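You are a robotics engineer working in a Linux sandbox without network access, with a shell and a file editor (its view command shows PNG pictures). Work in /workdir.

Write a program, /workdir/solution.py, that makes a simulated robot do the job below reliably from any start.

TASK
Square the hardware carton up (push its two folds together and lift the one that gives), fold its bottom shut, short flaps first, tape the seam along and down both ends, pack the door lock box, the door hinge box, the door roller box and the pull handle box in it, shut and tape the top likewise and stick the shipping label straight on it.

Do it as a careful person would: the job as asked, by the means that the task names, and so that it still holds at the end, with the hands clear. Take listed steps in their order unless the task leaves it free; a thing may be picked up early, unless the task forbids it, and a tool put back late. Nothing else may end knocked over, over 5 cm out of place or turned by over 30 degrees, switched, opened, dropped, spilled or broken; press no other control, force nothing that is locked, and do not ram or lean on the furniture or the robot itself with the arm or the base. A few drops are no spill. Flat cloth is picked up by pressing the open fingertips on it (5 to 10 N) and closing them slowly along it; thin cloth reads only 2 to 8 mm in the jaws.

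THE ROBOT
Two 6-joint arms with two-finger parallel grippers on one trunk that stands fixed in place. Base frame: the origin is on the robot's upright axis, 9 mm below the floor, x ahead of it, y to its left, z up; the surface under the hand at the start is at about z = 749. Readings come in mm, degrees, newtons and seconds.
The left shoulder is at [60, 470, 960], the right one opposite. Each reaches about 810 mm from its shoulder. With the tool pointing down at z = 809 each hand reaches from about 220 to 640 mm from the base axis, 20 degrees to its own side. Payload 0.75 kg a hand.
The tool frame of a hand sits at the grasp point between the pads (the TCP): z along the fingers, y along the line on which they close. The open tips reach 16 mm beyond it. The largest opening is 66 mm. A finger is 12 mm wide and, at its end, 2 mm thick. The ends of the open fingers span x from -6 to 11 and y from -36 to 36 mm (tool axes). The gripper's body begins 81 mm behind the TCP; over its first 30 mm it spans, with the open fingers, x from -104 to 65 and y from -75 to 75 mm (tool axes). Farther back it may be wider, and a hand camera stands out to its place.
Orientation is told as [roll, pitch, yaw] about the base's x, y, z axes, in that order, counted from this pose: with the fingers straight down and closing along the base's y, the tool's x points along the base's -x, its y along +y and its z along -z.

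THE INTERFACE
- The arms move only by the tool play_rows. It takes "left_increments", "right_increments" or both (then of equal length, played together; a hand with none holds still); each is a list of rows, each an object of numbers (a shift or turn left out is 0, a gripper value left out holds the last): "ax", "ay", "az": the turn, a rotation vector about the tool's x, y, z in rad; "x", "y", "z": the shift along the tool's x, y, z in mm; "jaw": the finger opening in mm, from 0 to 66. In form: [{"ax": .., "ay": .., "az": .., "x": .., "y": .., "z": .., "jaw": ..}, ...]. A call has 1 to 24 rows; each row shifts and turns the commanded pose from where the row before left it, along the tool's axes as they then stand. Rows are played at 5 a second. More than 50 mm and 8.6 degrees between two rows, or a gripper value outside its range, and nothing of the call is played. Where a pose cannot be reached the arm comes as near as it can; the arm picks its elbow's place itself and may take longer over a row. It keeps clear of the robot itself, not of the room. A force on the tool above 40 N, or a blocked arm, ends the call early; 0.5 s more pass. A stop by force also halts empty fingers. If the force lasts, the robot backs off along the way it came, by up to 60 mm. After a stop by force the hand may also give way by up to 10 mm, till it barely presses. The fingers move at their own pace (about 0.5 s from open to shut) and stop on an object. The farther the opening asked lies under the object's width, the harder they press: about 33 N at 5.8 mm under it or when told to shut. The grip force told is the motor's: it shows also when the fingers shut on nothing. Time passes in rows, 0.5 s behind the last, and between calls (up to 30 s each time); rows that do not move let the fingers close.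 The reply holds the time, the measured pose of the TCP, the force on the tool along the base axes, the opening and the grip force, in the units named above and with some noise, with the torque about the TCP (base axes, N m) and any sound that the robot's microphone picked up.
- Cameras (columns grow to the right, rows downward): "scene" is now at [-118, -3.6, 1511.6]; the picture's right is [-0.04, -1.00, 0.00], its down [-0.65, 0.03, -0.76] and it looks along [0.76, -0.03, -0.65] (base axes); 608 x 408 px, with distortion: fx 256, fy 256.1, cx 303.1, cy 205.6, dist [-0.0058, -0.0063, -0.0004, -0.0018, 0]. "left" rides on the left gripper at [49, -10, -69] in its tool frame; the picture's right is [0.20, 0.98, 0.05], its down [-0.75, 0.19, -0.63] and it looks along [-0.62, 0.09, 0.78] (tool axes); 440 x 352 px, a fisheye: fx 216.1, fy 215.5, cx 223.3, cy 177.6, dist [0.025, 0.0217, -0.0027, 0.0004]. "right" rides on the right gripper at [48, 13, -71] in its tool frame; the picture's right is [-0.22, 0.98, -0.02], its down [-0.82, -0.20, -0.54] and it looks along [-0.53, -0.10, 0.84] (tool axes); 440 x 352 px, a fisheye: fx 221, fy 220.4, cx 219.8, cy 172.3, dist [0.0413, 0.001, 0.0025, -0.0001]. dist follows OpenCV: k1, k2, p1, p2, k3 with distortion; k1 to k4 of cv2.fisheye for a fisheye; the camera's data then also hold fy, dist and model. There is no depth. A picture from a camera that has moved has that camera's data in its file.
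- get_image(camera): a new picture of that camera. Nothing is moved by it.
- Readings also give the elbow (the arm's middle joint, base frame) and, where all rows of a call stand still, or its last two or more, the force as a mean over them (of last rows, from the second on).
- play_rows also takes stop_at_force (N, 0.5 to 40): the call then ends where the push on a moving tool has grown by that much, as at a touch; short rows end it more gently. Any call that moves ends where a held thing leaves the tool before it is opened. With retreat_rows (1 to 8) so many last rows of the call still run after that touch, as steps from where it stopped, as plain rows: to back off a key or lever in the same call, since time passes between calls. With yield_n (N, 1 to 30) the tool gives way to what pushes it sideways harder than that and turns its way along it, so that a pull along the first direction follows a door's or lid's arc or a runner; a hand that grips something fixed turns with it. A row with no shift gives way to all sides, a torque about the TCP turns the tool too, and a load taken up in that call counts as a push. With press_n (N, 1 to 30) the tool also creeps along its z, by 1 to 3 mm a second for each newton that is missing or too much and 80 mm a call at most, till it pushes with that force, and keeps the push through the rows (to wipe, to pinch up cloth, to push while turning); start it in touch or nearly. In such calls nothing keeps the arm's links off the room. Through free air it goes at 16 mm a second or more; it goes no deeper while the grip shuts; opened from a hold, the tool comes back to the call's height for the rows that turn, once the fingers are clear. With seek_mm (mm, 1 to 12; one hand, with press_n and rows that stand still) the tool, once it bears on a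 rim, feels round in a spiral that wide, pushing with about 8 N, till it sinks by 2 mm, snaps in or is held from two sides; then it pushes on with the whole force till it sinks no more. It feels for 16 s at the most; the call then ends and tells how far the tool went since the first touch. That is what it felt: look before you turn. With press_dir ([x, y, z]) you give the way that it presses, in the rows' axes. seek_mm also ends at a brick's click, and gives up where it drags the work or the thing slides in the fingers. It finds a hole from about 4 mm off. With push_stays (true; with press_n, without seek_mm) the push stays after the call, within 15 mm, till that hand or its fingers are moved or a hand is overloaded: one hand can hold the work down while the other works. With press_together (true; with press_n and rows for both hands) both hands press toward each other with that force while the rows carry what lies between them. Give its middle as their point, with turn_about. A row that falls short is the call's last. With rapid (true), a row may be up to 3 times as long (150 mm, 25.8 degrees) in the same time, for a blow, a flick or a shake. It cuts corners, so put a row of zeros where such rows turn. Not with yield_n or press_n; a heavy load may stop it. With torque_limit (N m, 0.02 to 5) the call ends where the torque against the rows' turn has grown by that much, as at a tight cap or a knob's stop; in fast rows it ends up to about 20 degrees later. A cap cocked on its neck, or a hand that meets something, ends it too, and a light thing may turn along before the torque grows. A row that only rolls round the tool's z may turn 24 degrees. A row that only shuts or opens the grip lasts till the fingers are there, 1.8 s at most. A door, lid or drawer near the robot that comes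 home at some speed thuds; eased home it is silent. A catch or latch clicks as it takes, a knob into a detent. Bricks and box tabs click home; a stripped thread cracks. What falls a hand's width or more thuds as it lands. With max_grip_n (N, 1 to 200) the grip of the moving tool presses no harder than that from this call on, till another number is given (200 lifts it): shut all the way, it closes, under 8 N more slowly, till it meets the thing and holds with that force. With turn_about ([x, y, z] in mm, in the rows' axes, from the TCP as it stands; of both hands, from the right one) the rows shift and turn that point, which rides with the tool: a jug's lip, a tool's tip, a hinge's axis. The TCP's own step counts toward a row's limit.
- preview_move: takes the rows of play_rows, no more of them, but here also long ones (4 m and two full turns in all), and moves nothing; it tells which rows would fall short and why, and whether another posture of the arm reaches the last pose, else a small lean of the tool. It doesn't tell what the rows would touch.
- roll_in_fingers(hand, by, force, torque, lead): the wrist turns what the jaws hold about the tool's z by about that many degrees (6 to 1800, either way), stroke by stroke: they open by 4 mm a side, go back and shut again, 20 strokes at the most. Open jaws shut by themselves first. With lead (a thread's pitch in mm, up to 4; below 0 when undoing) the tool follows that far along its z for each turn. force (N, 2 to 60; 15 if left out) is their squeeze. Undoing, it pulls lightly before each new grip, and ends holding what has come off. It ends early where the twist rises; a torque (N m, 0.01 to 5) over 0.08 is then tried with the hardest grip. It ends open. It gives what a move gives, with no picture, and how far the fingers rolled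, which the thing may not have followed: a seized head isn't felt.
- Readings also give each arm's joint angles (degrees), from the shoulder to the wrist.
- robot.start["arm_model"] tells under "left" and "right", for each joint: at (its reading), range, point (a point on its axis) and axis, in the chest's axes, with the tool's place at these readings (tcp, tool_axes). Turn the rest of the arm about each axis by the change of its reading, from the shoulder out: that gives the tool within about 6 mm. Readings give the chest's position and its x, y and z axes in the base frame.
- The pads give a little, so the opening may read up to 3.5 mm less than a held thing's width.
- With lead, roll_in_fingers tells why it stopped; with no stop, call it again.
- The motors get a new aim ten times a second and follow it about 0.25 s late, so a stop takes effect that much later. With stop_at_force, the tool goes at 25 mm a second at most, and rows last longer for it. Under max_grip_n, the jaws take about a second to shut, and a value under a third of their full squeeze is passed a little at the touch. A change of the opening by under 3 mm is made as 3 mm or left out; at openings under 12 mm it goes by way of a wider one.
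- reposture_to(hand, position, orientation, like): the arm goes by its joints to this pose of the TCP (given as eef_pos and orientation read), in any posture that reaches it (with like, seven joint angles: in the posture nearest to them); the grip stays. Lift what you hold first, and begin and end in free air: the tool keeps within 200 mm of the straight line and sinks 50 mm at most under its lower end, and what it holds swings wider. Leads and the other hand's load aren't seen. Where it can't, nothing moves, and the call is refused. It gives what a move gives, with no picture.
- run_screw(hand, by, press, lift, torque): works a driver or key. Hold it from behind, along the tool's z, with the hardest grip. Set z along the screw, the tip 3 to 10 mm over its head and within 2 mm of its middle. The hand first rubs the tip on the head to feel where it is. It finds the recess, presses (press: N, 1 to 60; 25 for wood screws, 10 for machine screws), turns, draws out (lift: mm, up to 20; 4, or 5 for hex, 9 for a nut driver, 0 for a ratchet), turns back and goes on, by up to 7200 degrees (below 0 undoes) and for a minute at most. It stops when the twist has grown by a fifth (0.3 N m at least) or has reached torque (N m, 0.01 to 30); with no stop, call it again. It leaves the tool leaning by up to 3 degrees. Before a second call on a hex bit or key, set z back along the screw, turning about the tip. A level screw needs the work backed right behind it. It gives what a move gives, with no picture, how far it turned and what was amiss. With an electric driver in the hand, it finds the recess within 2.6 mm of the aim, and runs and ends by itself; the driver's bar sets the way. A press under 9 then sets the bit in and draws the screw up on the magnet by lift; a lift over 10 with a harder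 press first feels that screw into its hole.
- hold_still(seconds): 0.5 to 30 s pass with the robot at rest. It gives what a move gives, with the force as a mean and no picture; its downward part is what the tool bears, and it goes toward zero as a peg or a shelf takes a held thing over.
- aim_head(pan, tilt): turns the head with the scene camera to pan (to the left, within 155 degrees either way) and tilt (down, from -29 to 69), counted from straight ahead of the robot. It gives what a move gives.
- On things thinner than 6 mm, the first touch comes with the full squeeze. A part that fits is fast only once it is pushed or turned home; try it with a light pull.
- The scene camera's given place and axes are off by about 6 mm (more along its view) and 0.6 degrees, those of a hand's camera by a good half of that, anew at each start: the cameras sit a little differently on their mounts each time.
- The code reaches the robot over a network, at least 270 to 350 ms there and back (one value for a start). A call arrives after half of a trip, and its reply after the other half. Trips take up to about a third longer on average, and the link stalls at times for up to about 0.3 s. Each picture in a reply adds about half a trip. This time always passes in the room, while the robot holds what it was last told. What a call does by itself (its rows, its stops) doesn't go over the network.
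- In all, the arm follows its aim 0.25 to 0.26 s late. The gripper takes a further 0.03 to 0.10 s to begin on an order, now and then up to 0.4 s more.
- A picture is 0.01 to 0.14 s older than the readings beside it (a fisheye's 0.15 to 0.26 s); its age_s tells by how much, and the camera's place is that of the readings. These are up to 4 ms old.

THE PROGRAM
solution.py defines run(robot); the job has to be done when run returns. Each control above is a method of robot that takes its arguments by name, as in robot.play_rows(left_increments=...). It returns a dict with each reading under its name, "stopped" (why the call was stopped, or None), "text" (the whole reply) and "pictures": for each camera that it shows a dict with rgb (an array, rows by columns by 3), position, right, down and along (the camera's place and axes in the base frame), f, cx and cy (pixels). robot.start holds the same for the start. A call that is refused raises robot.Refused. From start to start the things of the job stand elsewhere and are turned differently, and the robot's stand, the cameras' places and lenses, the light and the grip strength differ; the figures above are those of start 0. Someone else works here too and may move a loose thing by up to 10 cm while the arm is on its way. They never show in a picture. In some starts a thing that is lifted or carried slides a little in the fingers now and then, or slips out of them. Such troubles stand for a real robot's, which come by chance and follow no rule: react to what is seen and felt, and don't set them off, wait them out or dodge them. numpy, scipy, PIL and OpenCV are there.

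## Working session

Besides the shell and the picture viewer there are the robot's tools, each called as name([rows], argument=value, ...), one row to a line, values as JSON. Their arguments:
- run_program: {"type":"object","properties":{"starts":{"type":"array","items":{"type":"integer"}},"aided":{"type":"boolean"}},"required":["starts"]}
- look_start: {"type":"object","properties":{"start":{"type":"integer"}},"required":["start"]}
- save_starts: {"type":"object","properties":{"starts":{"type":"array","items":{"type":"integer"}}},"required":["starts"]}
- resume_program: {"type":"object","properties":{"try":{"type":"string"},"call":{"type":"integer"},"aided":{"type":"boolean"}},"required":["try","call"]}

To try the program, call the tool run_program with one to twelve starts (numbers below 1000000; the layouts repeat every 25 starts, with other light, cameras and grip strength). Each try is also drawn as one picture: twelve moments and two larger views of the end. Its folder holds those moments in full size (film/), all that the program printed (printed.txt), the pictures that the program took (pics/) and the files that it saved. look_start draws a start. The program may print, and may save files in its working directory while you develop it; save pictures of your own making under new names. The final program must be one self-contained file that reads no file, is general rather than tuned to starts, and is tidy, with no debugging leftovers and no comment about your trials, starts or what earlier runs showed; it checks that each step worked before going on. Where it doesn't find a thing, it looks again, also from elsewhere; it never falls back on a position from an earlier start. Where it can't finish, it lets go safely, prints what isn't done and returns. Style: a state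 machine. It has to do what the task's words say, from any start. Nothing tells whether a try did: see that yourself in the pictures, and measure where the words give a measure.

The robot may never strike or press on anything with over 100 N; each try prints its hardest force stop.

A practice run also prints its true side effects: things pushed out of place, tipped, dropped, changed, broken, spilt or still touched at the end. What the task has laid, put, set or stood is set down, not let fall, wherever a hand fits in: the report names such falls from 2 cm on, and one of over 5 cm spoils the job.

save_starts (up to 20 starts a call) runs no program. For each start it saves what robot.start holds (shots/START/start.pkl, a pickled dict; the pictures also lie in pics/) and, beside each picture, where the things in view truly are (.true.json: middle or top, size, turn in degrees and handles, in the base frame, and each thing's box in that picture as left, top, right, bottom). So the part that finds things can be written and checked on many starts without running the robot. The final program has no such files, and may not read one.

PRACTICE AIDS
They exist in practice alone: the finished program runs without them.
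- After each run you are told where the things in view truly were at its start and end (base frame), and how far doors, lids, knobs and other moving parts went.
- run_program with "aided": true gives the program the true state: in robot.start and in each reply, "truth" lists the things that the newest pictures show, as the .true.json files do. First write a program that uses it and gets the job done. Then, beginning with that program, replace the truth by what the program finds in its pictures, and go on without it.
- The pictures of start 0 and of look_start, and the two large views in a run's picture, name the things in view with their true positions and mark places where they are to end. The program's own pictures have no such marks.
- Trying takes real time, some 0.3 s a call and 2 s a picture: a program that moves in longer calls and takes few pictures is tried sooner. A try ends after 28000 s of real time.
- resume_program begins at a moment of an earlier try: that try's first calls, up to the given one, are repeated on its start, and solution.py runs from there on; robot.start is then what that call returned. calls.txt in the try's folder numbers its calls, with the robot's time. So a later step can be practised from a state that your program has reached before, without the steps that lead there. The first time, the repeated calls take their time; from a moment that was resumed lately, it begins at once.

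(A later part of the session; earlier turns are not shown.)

```bash
cd /workdir && wc -l src/* && cat mk && cat src/a_geometry.py src/b_arm.py
```

```text
  161 src/a_geometry.py
  165 src/b_arm.py
  121 src/c_camera.py
  133 src/c_finding.py
  202 src/d_scene.py
  146 src/e_body.py
  217 src/f_paths.py
  431 src/g_job.py
  108 src/z_harness.py
 1684 total
#!/usr/bin/env python3
"""mk [final] [until=a,b] [resume=RUN_startN:call] [extra=file] [away]"""
import sys,glob,pickle,py_compile
o=dict((a.split('=')+[1])[:2] for a in sys.argv[1:])
s=''.join(open(f).read() for f in sorted(glob.glob('/workdir/src/[a-y]_*.py')))
if 'final' not in o:
    r=None
    if 'resume' in o:
        d,n=o['resume'].split(':'); r=(int(n),pickle.load(open(f'/workdir/runs/{d}/states.pkl','rb'))[int(n)])
    s+=open('/workdir/src/z_harness.py').read()+f"UNTIL={o.get('until','').split(',')!r}\nAWAY={'away' in o}\nSTATE={o.get('state')!r}\nRESUME={r!r}\n"
    for f in o.get('extra','').split(','):
        if f: s+=open(f'/workdir/dev/{f}.py').read()
open('/workdir/solution.py','w').write(s); py_compile.compile('/workdir/solution.py',doraise=True)
"""Squares up a carton, tapes its bottom, packs four boxes, tapes the top and labels it.

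The robot first calibrates its joints and cameras from its own pictures. Things are then found by fitting their
outlines to the pictures, and a state machine (class Job) does the work step by step, checking each step.
Units are mm, degrees and newtons, in the base frame.
"""
import functools
import itertools
import math
from collections import namedtuple

import cv2
import numpy as np
from scipy.ndimage import gaussian_filter
from scipy.spatial.distance import cdist
from scipy.spatial.transform import Rotation

LEFT, RIGHT, SCENE = "left", "right", "scene"
HANDS = (LEFT, RIGHT)


# ---------------------------------------------------------------------------------------------------- geometry

def vec(*values):
    return np.array(values, float)


UP = vec(0, 0, 1)
TOOL_DOWN = np.diag([-1.0, 1.0, -1.0])


def cos(angle):
    return math.cos(math.radians(angle))


def sin(angle):
    return math.sin(math.radians(angle))


def atan2(y, x):
    return math.degrees(math.atan2(y, x))


def wrap(angle, period=360):
    return (angle + period / 2) % period - period / 2


def norm(v):
    return float(np.linalg.norm(v))


def unit(v):
    return np.asarray(v, float) / norm(v)


def level(heading):
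    return vec(cos(heading), sin(heading), 0)


def heading_of(v):
    return atan2(v[1], v[0])


def about_x(angle):
    c, s = cos(angle), sin(angle)
    return np.array([[1, 0, 0], [0, c, -s], [0, s, c]])


def about_y(angle):
    c, s = cos(angle), sin(angle)
    return np.array([[c, 0, s], [0, 1, 0], [-s, 0, c]])


def about_z(angle):
    c, s = cos(angle), sin(angle)
    return np.array([[c, -s, 0], [s, c, 0], [0, 0, 1]])


def from_rotvec(degrees):
    return cv2.Rodrigues(np.radians(degrees))[0]


def to_rotvec(R):
    return Rotation.from_matrix(R).as_rotvec(degrees=True)


def pointing(heading, pitch, roll=0):
    """Tool axes for fingers that point along `heading`, `pitch` below level. At roll 0 the camera is underneath."""
    return about_z(heading) @ about_y(pitch - 90) @ TOOL_DOWN @ about_z(roll)


class Aim(namedtuple("Aim", "p R jaw force speed rows", defaults=(None, None, None, 1))):
    """A pose for the tool, with the opening and the force that the hand is to exert there."""

    def shifted(self, shift, **changes):
        return self._replace(p=self.p + shift, **{"force": None, "speed": None, "rows": 1, **changes})

    def but(self, **changes):
        return self._replace(**changes)


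def blend(a, b, t):
    return a[0] + (b[0] - a[0]) * t, a[1] @ from_rotvec(to_rotvec(a[1].T @ b[1]) * t)


class Spot(namedtuple("Spot", "p yaw")):
    """An upright frame: a point and a heading."""

    @property
    def x(self):
        return level(self.yaw)

    @property
    def y(self):
        return level(self.yaw + 90)

    def turned(self, angle):
        return Spot(self.p, self.yaw + angle)

    def at(self, x, y, z):
        return self.world(vec(x, y, z))

    def world(self, points):
        return self.p + np.asarray(points, float) @ about_z(self.yaw).T

    def local(self, points):
        return (points - self.p) @ about_z(self.yaw)

    def apart(self, other, radius=100):
        """How far a thing of this radius moves, at most, between the two spots."""
        return norm(self.p - other.p) + radius * abs(math.radians(wrap(self.yaw - other.yaw, 180)))


class Block(namedtuple("Block", "spot length width height")):
    """An obstacle that stands on its spot."""

    def distance(self, points):
        local = self.spot.local(points)
        beyond = np.c_[abs(local[:, :2]), local[:, 2]] - (self.length / 2, self.width / 2, self.height)
        return np.linalg.norm(np.maximum(beyond, 0), axis=1) + np.minimum(beyond.max(1), 0)

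    def footprint(self, step=20):
        sides = (np.linspace(-size / 2, size / 2, int(size / step) + 2) for size in (self.length, self.width))
        return self.spot.world([(x, y, 0) for x, y in itertools.product(*sides)])


def clearance(points, blocks):
    return min((block.distance(points).min() for block in blocks), default=math.inf)



def first_good(choices, merit, enough):
    """The first choice that is good enough, or else the best."""
    best, best_merit = None, -math.inf
    for choice in choices:
        value = merit(choice)
        if value >= enough:
            return choice
        if value > best_merit:
            best, best_merit = choice, value
    return best

# -------------------------------------------------------------------------------------------------------- arms

ELBOW = vec(59.55, 0, 300)
FOREARM, WRIST_TO_TCP, TIP = 300.0, 199.75, 16.0
JOINT_LOW = vec(-175, -104, 24, -175, -105, -175)
JOINT_HIGH = vec(175, 70, 170, 175, 126, 175)
STIFFNESS = np.radians([43, 265, 227, 78, 37, 10.4])    # N m per degree
SAG = vec(0, 0.1, 0.11, 0.45, 0.22, 0)                  # degrees per N m of the arm's own weight
LAG = vec(0.24, 0.58, 0.5, 0.18, 0.15, 0.32)            # degrees by which friction holds a joint back
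OPEN = 66


class Setback(Exception):
    """A step did not go as planned."""


def hand_points(pose, jaw=OPEN):
    """Points on the outside of the fingers, the gripper's rail, its cameras and the wrist."""
    fingers = [(x * wide, y * (jaw / 2 + thick), z) for x in (-1, 1) for y in (-1, 1)
               for wide, thick, z in ((6, 2, 16), (14, 15, -20), (24, 29, -55))]
    rail = itertools.product((-20, 20), (-75, -38, 0, 38, 75), (-81, -103))
    housing = itertools.product((-104, -65), (-22, 22), (-102, -140))
    rest = [(65, -22, -80), (65, 22, -80), (30, 0, -140), (30, 0, -200), (-30, 0, -200), (0, 35, -200), (0, -35, -200)]
    return pose[0] + np.array([*fingers, *rail, *housing, *rest]) @ pose[1].T


def tip_at(point, R, jaw=0, force=None, **more):
    """The aim that puts the middle of the fingertips at a point."""
    return Aim(point - TIP * R[:, 2], R, jaw, force, **more)


def pad_at(point, R, facing, jaw, force=None, **more):
    """The aim that puts the tip of the pad which looks along `facing` at a point."""
    return tip_at(point + np.sign(R[:, 1] @ facing) * jaw / 2 * R[:, 1], R, jaw, force, **more)


class Arm:
    """One arm: its kinematics, the errors of its joint readings, and what it was last told."""

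    def __init__(self, name):
        self.name = name
        self.side = 1 if name == LEFT else -1
        self.shoulder = vec(60, 470 * self.side, 960)
        self.signs = vec(-self.side, 1, 1, -self.side, 1, -self.side)
        self.offsets, self.shift = np.zeros(6), np.zeros(3)
        self.load = None                # weight of the held thing and its centre in the tool frame
        self.jaw = OPEN
        self.q = self.sent = self.wrench = self.trend = None

    def links(self, q):
        waist = about_z(q[0])
        upper = waist @ about_y(q[1])
        fore = upper @ about_y(q[2])
        rolled = fore @ about_z(q[3])
        bent = rolled @ about_y(q[4])
        elbow = self.shoulder + upper @ ELBOW
        return waist, upper, fore, rolled, bent, bent @ about_z(q[5]), elbow, elbow + FOREARM * fore[:, 2]

    def forward(self, q):
        *_, tool, _, wrist = self.links(q)
        return wrist + WRIST_TO_TCP * tool[:, 2], tool

    def inverse(self, p, R):
        wrist = p - WRIST_TO_TCP * R[:, 2] - self.shoulder
        upper, crook = norm(ELBOW), atan2(ELBOW[0], ELBOW[2])
        cos_bend = (wrist @ wrist - upper ** 2 - FOREARM ** 2) / (2 * upper * FOREARM)
        if abs(cos_bend) > 0.998:
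            return []
        bend = math.degrees(math.acos(cos_bend))
        lean = atan2(norm(wrist[:2]), wrist[2]) - atan2(FOREARM * sin(bend), upper + FOREARM * cos_bend)
        arm = vec(heading_of(wrist), lean - crook, bend + crook)
        M = (about_z(arm[0]) @ about_y(lean + bend)).T @ R
        roll, pitch, twist = heading_of(M[:, 2]), atan2(norm(M[:2, 2]), M[2, 2]), atan2(M[2, 1], -M[2, 0])
        return [wrap(vec(*arm, roll, pitch, twist)), wrap(vec(*arm, roll + 180, -pitch, twist + 180))]

    @staticmethod
    def nearest(postures, near):
        return min((near + wrap(q - near) for q in postures), key=lambda q: abs(q - near).sum(), default=None)

    def set_offsets(self, offsets):
        """The readings are trimmed so that the joints' errors leave the tool in place at the arm's home pose."""
        home = self.shoulder + (340, 0, -60)
        self.offsets = offsets
        self.shift = home - self.forward(self.inverse(home, TOOL_DOWN)[0] + offsets)[0]

    def pose(self, q):
        """Where the tool truly is at these joint readings."""
        p, R = self.forward(q + self.offsets)
        return Aim(p + self.shift, R)

    def spheres(self, q, jaw):
        """Centres and radii of spheres that cover the arm and its hand."""
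        pose, (*_, elbow, wrist) = self.pose(q), self.links(q + self.offsets)
        hand = [(0, side * (jaw / 2 + out), z, radius) for side in (-1, 1) for out, z, radius in
                ((1, 12, 8), (3, 3, 10), (6, -9, 13), (9, -23, 17), (14, -40, 23), (17, -62, 28))]
        hand += [(0, y, -92, 26) for y in (-60, -30, 30, 60)] + [(x, 0, -120, 36) for x in (-85, -45, 0)]
        hand = np.array(hand + [(55, 0, -92, 24), (0, 0, -160, 42)])
        links = np.r_[np.linspace(self.shoulder, elbow, 10), np.linspace(elbow, wrist, 10)]
        return np.r_[pose.p + hand[:, :3] @ pose.R.T, links], np.r_[hand[:, 3], [50] * len(links)]

    def postures(self, pose):
        return [q - self.offsets for q in self.inverse(pose[0] - self.shift, pose[1])]

    def ease(self, aims, q):
        """The least distance, in degrees, from joint limits and from a straight wrist along a path begun at q."""
        least = math.inf
        for a, b in zip([aims[0], *aims], aims):
            count = 1 + int(max(norm(a.p - b.p) / 50, norm(a.R - b.R) / 0.3))
            for i in range(count):
                q = self.nearest(self.postures(b if i + 1 == count else blend(a, b, (i + 1) / count)), q)
                if q is None:
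                    return -99.0
                least = min(least, (q - JOINT_LOW).min(), (JOINT_HIGH - q).min(), abs(q[4]) - 6)
        return least

    def best_ease(self, aims):
        return max((self.ease(aims, q) for q in self.postures(aims[0])), default=-99.0)

    def line(self, q, aim, count):
        """So many postures that take the tool straight from q to the aim."""
        start, way = self.pose(q), [q]
        for i in range(count):
            way.append(self.nearest(self.postures(blend(start, aim, (i + 1) / count)), way[-1]))
            if way[-1] is None:
                raise Setback(f"the {self.name} hand cannot reach {np.round(aim.p)}")
        return way[1:]

    def rows_needed(self, q, aim, speed):
        start = self.pose(q)
        return math.ceil(max(aim.rows, 5 * norm(aim.p - start.p) / (aim.speed or speed), norm(to_rotvec(start.R.T @ aim.R)) / 7.2,
                             4 * abs(np.diff([q, *self.line(q, aim, 4)], axis=0)).max() / 12) - 0.01)

    def statics(self, q):
        """The tool's Jacobian (per m and radian), and the torques of the arm's own weight."""
        waist, upper, fore, rolled, bent, tool, elbow, wrist = self.links(q)
        axes = np.array([UP, waist[:, 1], waist[:, 1], fore[:, 2], rolled[:, 1], tool[:, 2]])
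        pivots = np.array([self.shoulder, self.shoulder, elbow, wrist, wrist, wrist])
        masses = ((0.799, self.shoulder + upper @ (20.7, 0, 226.5)), (0.793, elbow + fore @ (0, 0, 105.7)),
                  (0.322, elbow + rolled @ (0, 6.8, 251.3)), (0.415, wrist + bent @ (-10.6, 0, 46.7)),
                  (0.846, wrist + tool @ (-18.2, 0, 110)))
        torques = np.zeros(6)
        for joints, (mass, centre) in enumerate(masses, 2):
            lever = (centre - pivots[:joints]) / 1000
            torques[:joints] += 9.81 * mass * (axes[:joints, 1] * lever[:, 0] - axes[:joints, 0] * lever[:, 1])
        return np.r_[np.cross(axes, (wrist + WRIST_TO_TCP * tool[:, 2] - pivots) / 1000).T, axes.T], torques

    def row_to(self, q, wrench, jaw):
        """The next row. It aims beyond q by as much as the soft joints give to weight, friction and the wrench."""
        self.trend = np.clip(self.trend + (q - self.q) * 4, -1, 1)
        self.q, self.wrench = q, wrench
        if self.load:
            weight, centre = self.load
            wrench = wrench + weight * np.r_[UP, np.cross(self.pose(q).R @ centre / 1000, UP)]
        jacobian, torques = self.statics(q + self.offsets)
        p, R = self.forward(q - SAG * torques + LAG * self.trend + jacobian.T @ wrench / STIFFNESS)
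        sent_p, sent_R = self.sent
        shift, turn = sent_R.T @ (p - sent_p), to_rotvec(sent_R.T @ R)
        shift, turn = shift / max(1, norm(shift) / 49.5), turn / max(1, norm(turn) / 8.5)
        self.sent = sent_p + sent_R @ shift, sent_R @ from_rotvec(turn)
        row = dict(zip(("x", "y", "z", "ax", "ay", "az"), np.r_[shift, np.radians(turn)].tolist()))
        if jaw is not None:
            self.jaw = row["jaw"] = float(jaw)
        return row
```

```bash
cd /workdir && cat src/c_camera.py src/c_finding.py
```

```text
# ----------------------------------------------------------------------------------------------------- cameras

BALL = np.array([unit(v) for v in itertools.product((-1, 0, 1), repeat=3) if any(v)])


class View:
    """A picture, with the lens and the place of its camera."""

    def __init__(self, camera, picture, stance):
        self.camera, self.stance = camera, stance       # the stance holds (arm, joints, opening) for each hand
        self.arm, self.q, _ = stance.get(camera, (None, None, None))
        self.rgb = np.ascontiguousarray(picture["rgb"], np.uint8)
        self.focal = vec(picture["f"], picture.get("fy", picture["f"]))
        self.centre = vec(picture["cx"], picture["cy"])
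        self.lens = vec(*picture.get("dist", [0] * 5))
        self.fisheye = picture.get("model") == "fisheye"
        u, _, vt = np.linalg.svd(np.array([picture["right"], picture["down"], picture["along"]], float).T)
        self.p, self.R = self.mount = vec(*picture["position"]), u @ vt
        if self.arm:
            p, R = self.arm.forward(self.q)
            self.mount = R.T @ (self.p - p), R.T @ self.R

    def place(self, error):
        """Puts the camera where it truly is, given the error of its mount (a shift and a turn in its own axes)."""
        p, R = self.mount
        if self.arm:
            tool = self.arm.pose(self.q)
            p, R = tool.p + tool.R @ p, tool.R @ R
        self.p, self.R = p + R @ error[:3], R @ from_rotvec(error[3:])

    def project(self, points):
        seen = (points - self.p) @ self.R
        across, depth = seen[..., :2], seen[..., 2:]
        if self.fisheye:
            radius = np.linalg.norm(across, axis=-1, keepdims=True) + 1e-9
            angle = np.minimum(np.arctan2(radius, depth), 1.7)
            flat = across / radius * angle * np.polyval([*self.lens[3::-1], 1], angle ** 2)
        else:
            k1, k2, p1, p2, k3 = self.lens
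            flat = np.clip(across / np.maximum(depth, 1), -1.5, 1.5)
            r2 = (flat ** 2).sum(-1, keepdims=True)
            flat = flat * (np.polyval([k3, k2, k1, 1], r2) + 2 * (flat @ (p2, p1))[..., None]) + r2 * (p2, p1)
        return flat * self.focal + self.centre

    def rays(self, pixels):
        """Unit rays through these pixels, in the camera's own axes."""
        matrix = np.r_[np.c_[np.diag(self.focal), self.centre], [[0, 0, 1]]]
        undistort = cv2.fisheye.undistortPoints if self.fisheye else cv2.undistortPoints
        flat = undistort(np.asarray(pixels, float).reshape(-1, 1, 2), matrix, self.lens)[:, 0]
        rays = np.c_[flat, np.ones(len(flat))]
        return rays / np.linalg.norm(rays, axis=1, keepdims=True)

    def layers(self):
        """Red, green and blue, and a fourth layer that is 1 where the robot does not hide the room."""
        free = cv2.erode((cv2.blur(self.rgb.max(2), (5, 5)) > 6).astype(np.uint8), np.ones((9, 9)))
        for arm, q, jaw in self.stance.values():
            centres, radii = arm.spheres(q, jaw)
            for centre, radius in zip(centres, radii):
                if (centre - self.p) @ self.R[:, 2] > 0.7 * radius:
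                    outline = self.project(centre + radius * BALL).astype(np.int32)
                    cv2.fillConvexPoly(free, cv2.convexHull(outline), 0)
        return np.dstack([self.rgb, free]).astype(np.float32)

    def sample(self, points):
        """The colours at these points, and whether they can be seen."""
        pixels = np.where((points - self.p) @ self.R[:, 2:] > 0, self.project(points), -9).astype(np.float32)
        values = cv2.remap(self.layers, pixels.reshape(-1, *pixels.shape[-2:]), None, cv2.INTER_LINEAR)
        values = values.reshape(*pixels.shape[:-1], 4)
        return values[..., :3], values[..., 3] > 0.99


def match_features(views):
    """Points that two pictures have in common: the numbers of both views, and the ray in each."""
    sift = cv2.SIFT_create(1800, contrastThreshold=0.015)
    features = []
    for view in views:
        points, looks = sift.detectAndCompute(cv2.cvtColor(view.rgb, cv2.COLOR_RGB2GRAY), None)
        pixels = np.array([point.pt for point in points]) - 0.25
        features.append((pixels, view.rays(pixels), np.sqrt(looks / looks.sum(1, keepdims=True))))
    matches = []
    for i, j in itertools.combinations(range(len(views)), 2):
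        (pixels_i, rays_i, looks_i), (pixels_j, rays_j, looks_j) = features[i], features[j]
        unlike = 1 - looks_i @ looks_j.T
        partner = unlike.argmin(1)
        best, second = np.partition(unlike, 1, axis=1)[:, :2].T
        good = (unlike.argmin(0)[partner] == np.arange(len(partner))) & (best < 0.55 * second)
        if views[i].camera == views[j].camera:
            good &= np.linalg.norm(pixels_i - pixels_j[partner], axis=1) > 4
        if good.sum() >= 6:
            matches.append(np.c_[np.tile((i, j), (good.sum(), 1)), rays_i[good], rays_j[partner[good]]])
    matches = np.vstack(matches)
    return matches[:, 0].astype(int), matches[:, 1].astype(int), matches[:, 2:5], matches[:, 5:]


def calibrate(views, arms, mounts):
    """Sets the joint offsets and mount errors at which rays to the same point meet. Returns how many pairs do."""
    first, second, first_rays, second_rays = match_features(views)

    def misses(errors):
        errors = errors.reshape(5, 6)
        for hand, offsets in zip(HANDS, errors):
            arms[hand].set_offsets(offsets)
        mounts.update(zip((*HANDS, SCENE), errors[2:]))
        for view in views:
            view.place(mounts[view.camera])
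        p, R = np.array([view.p for view in views]), np.array([view.R for view in views])
        a, b = np.einsum("nij,nj->ni", R[first], first_rays), np.einsum("nij,nj->ni", R[second], second_rays)
        plane_a, plane_b = np.cross(p[first] - p[second], a), np.cross(p[first] - p[second], b)
        return 220 * (plane_a * b).sum(1) / np.sqrt((plane_a ** 2 + plane_b ** 2).sum(1) + 1)

    usual = vec(*[1, 0.5, 0.5, 3, 3, 3] * 2, *[3.5, 3.5, 4, 0.35, 0.35, 0.35] * 2, 6, 6, 10, 0.6, 0.6, 0.6)
    errors = np.zeros(len(usual))
    for pixels in (20, 14, 10, 7, 5, 3, 2, 1.4, 1, 0.7, 0.5, 0.5, 0.5, 0.5):
        miss = misses(errors)
        slopes = np.array([(misses(errors + 0.01 * step) - miss) / 0.01 for step in np.eye(len(usual))])
        weighted = slopes / (pixels + miss ** 2 / pixels) ** 2
        errors = errors - np.linalg.solve(weighted @ slopes.T + np.diag(usual ** -2), weighted @ miss + errors / usual ** 2)
    return int((abs(misses(errors)) < 0.7).sum())



# ----------------------------------------------------------------------------------------------------- finding

# Each colour by how its chroma differs from the bench's: the direction, and the lengths at which it begins and is full.
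HUES = {"card": (-53, 0.25, 0.42), "orange": (-52, 0.45, 0.8), "red": (-15, 0.35, 0.7), "yellow": (-78, 0.3, 0.7),
        "green": (-128, 0.15, 0.45), "blue": (125, 0.08, 0.3)}
GRID = np.stack(np.meshgrid(np.arange(150, 1000, 4.0), np.arange(-780, 640, 4.0), 0, indexing="ij"), -1)[:, :, 0]


def ramp(values, low, high):
    return np.clip((values - low) / (high - low), 0, 1)


def chroma(rgb):
    """The logarithms of red and of blue over green, which do not change with the shade."""
    logs = np.log(rgb + 6)
    return logs[..., ::2] - logs[..., 1:2]


def bench_colour(views, height):
    """The bench is the bluest of the large areas in front of the robot."""
    samples = [view.sample(prism(lattice(range(330, 680, 12), range(-480, 480, 12)), height, height)) for view in views]
    rgb = np.vstack([rgb[known & (rgb[:, 1] > 55)] for rgb, known in samples])
    order = np.argsort(chroma(rgb) @ (1, -1))
    return np.median(rgb[order[:len(order) // 2]], axis=0)


def likeness(rgb, colour, bench):
    """How much, from 0 to 1, pixels are of a colour, in a picture where the bench has the given one."""
    if colour.startswith("not "):
        return 1 - likeness(rgb, colour[4:], bench)
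    tint, shade = chroma(rgb) - chroma(bench), (rgb[..., 0] + 6) / (bench[0] + 6)
    if colour == "white":
        return ramp(shade, 1.15, 1.45) * ramp(np.linalg.norm(tint, axis=-1), 0.55, 0.35)
    if colour == "dark":
        return np.maximum(ramp(shade, 0.9, 0.5), ramp(shade, 1.4, 1.1) * ramp(tint @ (1, -1), 0.03, 0.15))
    direction, begins, full = HUES[colour]
    return ramp(tint @ level(direction)[:2] - 0.7 * abs(tint @ level(direction + 90)[:2]), begins, full)


def lattice(xs, ys):
    return np.array(list(itertools.product(xs, ys)), float)


def circle(x, y, radius, count=16):
    return np.array([vec(x, y) + radius * level(360 * i / count)[:2] for i in range(count)])


def prism(outline, low, high):
    return np.array([(x, y, z) for z in (low, high) for x, y in outline])


def cuboid(length, width, low, high):
    return prism(lattice((-length / 2, length / 2), (-width / 2, width / 2)), low, high)


def best_match(maps, marks, yaws):
    """The cell and the yaw at which each set of marks lies best on its map, and how well."""
    rows, columns = maps[0].shape
    rim = int(max(abs(points).max() for points in marks) * 1.5 / 4) + 1
    maps = [np.pad(values.astype(np.float32), rim) for values in maps]
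    best = -1, None, None
    for yaw in yaws:
        score = 1
        for values, points in zip(maps, marks):
            cells = np.round(points @ about_z(yaw)[:2, :2].T / 4).astype(int) + rim
            score = score * sum(values[i:i + rows, j:j + columns] for i, j in cells) / len(cells)
        if score.max() > best[0]:
            best = score.max(), np.unravel_index(score.argmax(), score.shape), yaw
    return best[1], float(best[2]), best[0] ** (1 / len(maps))


class Sighting:
    """What a picture shows of a ball of space, as a pinhole camera that is aimed at it would see it."""

    SIZE = 360

    def __init__(self, view, centre, radius):
        self.view = view
        along = unit(centre - view.p)
        right = unit(np.cross(view.R[:, 1], along))
        self.R = np.c_[right, np.cross(along, right), along]
        self.focal = self.SIZE / 2 / math.tan(math.asin(min(radius / norm(centre - view.p), 0.87)))
        across = (np.indices((self.SIZE, self.SIZE)).T - self.SIZE / 2) / self.focal
        self.rgb, self.known = view.sample(view.p + 100 * (across @ self.R[:, :2].T + along))
        self.evidence = None            # from 1 on the thing to -1 beside it

    def cover(self, parts):
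        """The pixels that these convex parts cover."""
        mask = np.zeros((self.SIZE, self.SIZE), np.float32)
        for part in parts:
            seen = (part - self.view.p) @ self.R
            pixels = seen[:, :2] / np.maximum(seen[:, 2:], 10) * self.focal + self.SIZE / 2
            cv2.fillConvexPoly(mask, cv2.convexHull((16 * pixels).astype(np.int32)), 1, shift=4)
        return mask

    def weigh(self, belongs):
        self.evidence = ((2 * belongs - 1) * self.known).astype(np.float32)

    def learn_colours(self, parts):
        """Weighs the pixels by the colours inside and round the parts."""
        inside = self.cover(parts) > 0
        around = ~inside & (cv2.dilate(inside.astype(np.uint8), np.ones((71, 71))) > 0)
        bins = (self.rgb // 8).astype(int) @ (1024, 32, 1)
        own, other = (gaussian_filter(np.bincount(bins[mask & self.known], minlength=32 ** 3).reshape(32, 32, 32)
                                      / (1.0 + (mask & self.known).sum()), 0.8).ravel() for mask in (inside, around))
        self.weigh((own / (own + other + 1e-7))[bins])


def fit_outline(shape, start, spread, sightings):
    """The numbers, within about their spread of the start, at which a shape covers just what belongs to it."""
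    start, spread = vec(*start), vec(*spread)

    def merit(change):
        parts = shape(*(start + change * spread))
        return sum(np.vdot(sighting.cover(parts), sighting.evidence) for sighting in sightings) - 8 * change @ change

    change = np.zeros(len(start))
    best = merit(change)
    for step in (1, 0.4, 0.15, 0.06):
        for _ in range(8):
            before = change
            for direction in [*(step * np.eye(len(start))[spread > 0]), None]:
                for trial in (2 * change - before,) if direction is None else (change + direction, change - direction):
                    value = merit(trial)
                    if value > best:
                        best, change = value, trial
                        break
            if change is before:
                break
    return start + change * spread
DEBUG = []
```

```bash
cd /workdir && cat src/d_scene.py
```

```text
# ------------------------------------------------------------------------------------------------------ things

LENGTH, WIDTH, FLAP, CARD = 213.6, 153.6, 76.0, 3.6     # between the middles of the carton's walls
SHORT_HINGE, LONG_HINGE = 47.0, 50.5                    # from the middle of the walls to the flaps' creases
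SHUT_END, OPEN_END = LONG_HINGE + CARD / 2, LONG_HINGE + FLAP
FLAT_HEIGHT = 9.0
PANEL = np.array(list(itertools.product((0, 1), (0, 1), (-0.5, 0.5))))
BOXES = {"door hinge box": ("yellow", vec(86, 50, 30)), "door lock box": ("blue", vec(112, 52, 36)),
         "door roller box": ("green", vec(74, 46, 38)), "pull handle box": ("red", vec(104, 42, 28))}
# The boxes go in in this order, in two stacks: how far off the seam, and on which box.
STACKS = {"door hinge box": (-36, None), "door lock box": (36, None),
          "pull handle box": (36, "door lock box"), "door roller box": (-36, "door hinge box")}
STACK_X = -30
# The gun's frame sits in its roller: x toward the nose, y toward the blade, z along the roller.
ROLLER_RADIUS, GUN_THICKNESS, GUN_WEIGHT = 12.5, 58.0, 4.3
GUN_MIDDLE, GUN_GRIP, GUN_MASS_CENTRE = vec(-141, 50, 0), vec(-185, 33, -13), vec(-116, 50, 0)
LABEL_LENGTH, LABEL_WIDTH, LABEL_PINCH, FEEDER_HEIGHT = 114.0, 76.0, 12.0, 75.5
LABEL_SHAPE = cuboid(LABEL_LENGTH, LABEL_WIDTH, 0, 0)
GUN_SHAPE = prism(lattice((-290, -164), (22, 44)), -12, 12), prism(circle(-103.6, 58.7, 54.4, 32), -24, 24)
FLAT_SHAPE = cuboid(356, 252, 3, FLAT_HEIGHT)
LEAFLET_SHAPE = np.array([(x, y, z) for x in (-211, 211) for y, z in ((-90, 0), (54, 265))])


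def carton_shape(skew, upper=(0, 0, 0, 0), lower=0):
    """Walls and flaps of the standing carton. The upper flaps: short left, long right, short right, long left."""
    corners = [x * LENGTH / 2 * level(0) + y * WIDTH / 2 * level(90 + skew) for x, y in ((-1, 1), (-1, -1), (1, -1), (1, 1))]
    parts = []
    for a, b, hinge, angle in zip(corners, corners[1:] + corners, (SHORT_HINGE, LONG_HINGE) * 2, upper):
        along = unit(b - a)
        inward = np.cross(UP, along)
        panels = [(-hinge * UP, 2 * hinge * UP, -1)]
        panels += [(end * hinge * UP, FLAP * (inward * sin(fold) + end * UP * cos(fold)), 2) for end, fold in ((1, angle), (-1, lower))]
        for root, span, inset in panels:
            sides = np.array([b - a - 2 * inset * along, span, CARD * unit(np.cross(along, span))])
            parts.append(a + inset * along + root + PANEL @ sides)
    return parts


def lying_shape(skew):
    height = WIDTH * cos(skew) + CARD
    return [part @ about_x(90).T + height / 2 * UP for part in carton_shape(skew)]


class Scene:
    """Where the things are."""

    def __init__(self):
        self.bench = None
        self.boxes, self.bench_colours = {}, {}
        self.skew, self.flaps, self.upright = 0, [0] * 4, False
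        self.flat = self.tube = self.carton = self.gun = self.label = self.leaflet = None

    def on_bench(self, spot, x=0, y=0):
        return Spot(vec(*spot.at(x, y, 0)[:2], self.bench), spot.yaw)

    def fixtures(self):
        """What has to stay where it is."""
        return [Block(Spot(vec(0, 0, 0), 0), 360, 1400, 833), self.leaflet,
                Block(self.on_bench(self.label, 14), 146, 124, 77)]

    def gun_block(self):
        return Block(self.on_bench(self.gun, *GUN_MIDDLE[:2]), 310, 128, GUN_THICKNESS)

    def carton_block(self):
        if self.carton:
            return Block(self.on_bench(self.carton), LENGTH + 10, WIDTH + 10, self.carton.p[2] - self.bench + self.rise)
        if self.tube:
            return Block(self.on_bench(self.tube), LENGTH + 30, 2 * OPEN_END, WIDTH + CARD)
        return flat_block(self.flat)

    def obstacles(self, *skip):
        things = {"bench": Block(Spot(vec(0, 0, 0), 0), 4000, 4000, self.bench), "gun": self.gun_block(),
                  "carton": self.carton_block(), **self.boxes}
        return self.fixtures() + [block for name, block in things.items() if name not in skip]

    # ---- finding

    def shares(self, view, points, colour):
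        """How much the points look like a colour, and which of them are in sight."""
        rgb, known = view.sample(points)
        return likeness(rgb, colour, self.bench_colours[view.camera]) * known, known

    def search(self, name, marks, views, yaw=0, leeway=180, avoid=()):
        """The rough spot of a thing, and the views that show it best. Marks are (colour, height, points)."""
        maps = []
        for colour, height, _ in marks:
            grid = GRID + (self.bench + height) * UP
            weights = [np.minimum(1, 400 / np.linalg.norm(grid - view.p, axis=-1)) ** 2 for view in views]
            seen, known = sum(weight * np.array(self.shares(view, grid, colour)) for view, weight in zip(views, weights))
            maps.append((seen + 0.01) / (known + 0.05))
            for block in avoid:
                maps[-1][block.distance(GRID.reshape(-1, 3)).reshape(GRID.shape[:2]) < 0] = 0
        cell, yaw, score = best_match(maps, [points for *_, points in marks], yaw + np.arange(-leeway, leeway, 5))
        DEBUG.append((name, round(float(score), 2)))
        if score < 0.3:
            raise Setback(f"the {name} is not to be seen")
        spot = Spot(GRID[cell] + self.bench * UP, yaw)
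        shown = {view: math.prod(self.shares(view, spot.world(prism(points, height, height)), colour)[0].mean()
                                 for colour, height, points in marks) ** (1 / len(marks)) for view in views}
        good = [view for view in views if shown[view] > 0.4 * max(shown.values())]
        return spot, sorted(good, key=lambda view: norm(view.p - spot.p) / shown[view])[:7]

    def fit(self, shape, start, spread, views, colour=None):
        """Fits a shape to the pictures: to a given colour, or else to the colours that it has in each picture."""
        points = np.vstack(shape(*start))
        centre = (points.min(0) + points.max(0)) / 2
        sightings = [Sighting(view, centre, 25 + np.linalg.norm(points - centre, axis=1).max()) for view in views]
        for _ in range(1 if colour else 2):
            for sighting in sightings:
                if colour:
                    sighting.weigh(likeness(sighting.rgb, colour, self.bench_colours[sighting.view.camera]))
                else:
                    sighting.learn_colours(shape(*start))
            start = fit_outline(shape, start, spread, sightings)
        return start

    def settle(self, shape, spot, views, colour=None, rise=0, more=(), spread=()):
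        """Fits an upright shape. Returns its spot, which may be higher or lower by `rise`, and its other numbers."""
        points = np.vstack(shape(*more))
        middle = (points.min(0) + points.max(0)) / 2

        def placed(x, y, z, yaw, *numbers):
            return [Spot(vec(x, y, z), yaw).world(part - middle) for part in shape(*numbers)]

        x, y, z, yaw, *numbers = self.fit(placed, (*spot.world(middle), spot.yaw, *more), (5, 5, rise, 3, *spread), views, colour)
        return Spot(Spot(vec(x, y, z), yaw).world(-middle), yaw), *numbers

    def survey(self, views):
        self.bench = self.bench or 745.0
        for camera in (*HANDS, SCENE):
            self.bench_colours[camera] = bench_colour([view for view in views if view.camera == camera], self.bench)
        for _ in range(2):
            self.bench = self.find_label(views, rise=5).p[2] - FEEDER_HEIGHT
        self.find_leaflet(views)
        self.find_flat(views)
        self.find_gun(views)
        for name in BOXES:
            self.find_box(name, views)

    def find_flat(self, views):
        marks = [("card", FLAT_HEIGHT, lattice(np.linspace(-172, 172, 9), np.linspace(-120, 120, 5)))]
        spot, views = self.search("carton", marks, views, -180, 90)
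        spot, = self.settle(lambda: [FLAT_SHAPE], spot, views, "card")
        # The slot between the flaps of the upper layer tells which way round it lies.
        lines = np.array([[(x, y, FLAT_HEIGHT) for y in (*range(-120, -55, 8), *range(60, 125, 8))] for x in range(-37, -22)])
        self.flat = max((spot, spot.turned(180)), key=lambda way: sum(
            np.ptp(np.median(rgb[..., 0], axis=1)) for rgb, known in (view.sample(way.world(lines)) for view in views) if known.all()))
        return self.flat

    def find_tube(self, views):
        marks = [("card", height, lattice(shift + np.linspace(-100, 100, 4), (-120, 0, 120))) for shift, height in ((-15, 6), (15, 140))]
        spot, views = self.search("carton", marks, views, self.flat.yaw, 45)
        self.tube, self.skew = self.settle(lying_shape, spot, views, "card", more=[-12], spread=[5])
        return self.tube

    def find_carton(self, views):
        """Finds the standing carton, how far it is out of square, and how far its upper flaps are folded."""
        lower = 90 if self.upright else 0
        height = SHUT_END if self.upright else OPEN_END
        walls = np.r_[lattice(np.linspace(-100, 100, 5), (-72, 72)), lattice((-102, 102), (-36, 0, 36))]
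        walls = walls @ (level(0)[:2], level(90 + self.skew)[:2])
        marks = [("card", 4, walls), ("card", height + 44, walls), ("not card", 0, walls * (1.16, 1.24))]
        spot, views = self.search("carton", marks, views, self.carton.yaw, 45)
        self.carton, self.skew, *self.flaps = self.settle(
            lambda skew, *flaps: carton_shape(skew, flaps, lower), Spot(spot.p + height * UP, spot.yaw), views, "card",
            more=[self.skew, *self.flaps], spread=[3, 12, 12, 12, 12])
        return self.carton

    def find_leaflet(self, views):
        marks = [("white", height, lattice(range(-200, 201, 25), [0.54 * height - 90])) for height in (8, 130, 250)]
        marks.append(("not white", 0, lattice(range(-200, 201, 25), [-102])))
        spot, views = self.search("leaflet", marks, views, -90, 60)
        spot, = self.settle(lambda: [LEAFLET_SHAPE], spot, views)
        self.leaflet = Block(spot, 424, 196, 267)

    def find_box(self, name, views):
        colour, size = BOXES[name]
        along = np.linspace(-0.4, 0.4, 7) * size[0]
        marks = [(colour, size[2], lattice(along, size[1] * vec(0.27, 0.38))), ("white", size[2], lattice(along, size[1] * vec(-0.33, 0.02)))]
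        spot, views = self.search(name, marks, views, avoid=[self.gun_block(), self.carton_block(), self.leaflet])
        spot, scale = self.settle(lambda scale: [scale * cuboid(*size[:2], 0, size[2])], spot, views, more=[1], spread=[0.04])
        self.boxes[name] = Block(spot, *(scale * size))
        return self.boxes[name]

    def find_gun(self, views):
        marks = [("red", 36, lattice(range(-280, -170, 12), [33])), ("orange", 52, circle(-105, 57, 47)), ("red", 52, circle(-105, 57, 24))]
        spot, views = self.search("tape gun", marks, views)
        self.gun, = self.settle(lambda: GUN_SHAPE, Spot(spot.at(0, 0, GUN_THICKNESS / 2), spot.yaw), views)
        return self.gun

    def find_label(self, views, rise=0):
        marks = [("white", FEEDER_HEIGHT, lattice(range(-50, 51, 20), range(-30, 31, 20))),
                 ("dark", FEEDER_HEIGHT - 8, lattice((66, 76), range(-50, 51, 20)))]
        spot, views = self.search("label", marks, views)
        self.label, = self.settle(lambda: [LABEL_SHAPE], Spot(spot.at(0, 0, FEEDER_HEIGHT), spot.yaw), views, rise=rise)
        return self.label


def flat_block(flat):
    return Block(flat, LENGTH + WIDTH, 2 * OPEN_END, FLAT_HEIGHT)
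```

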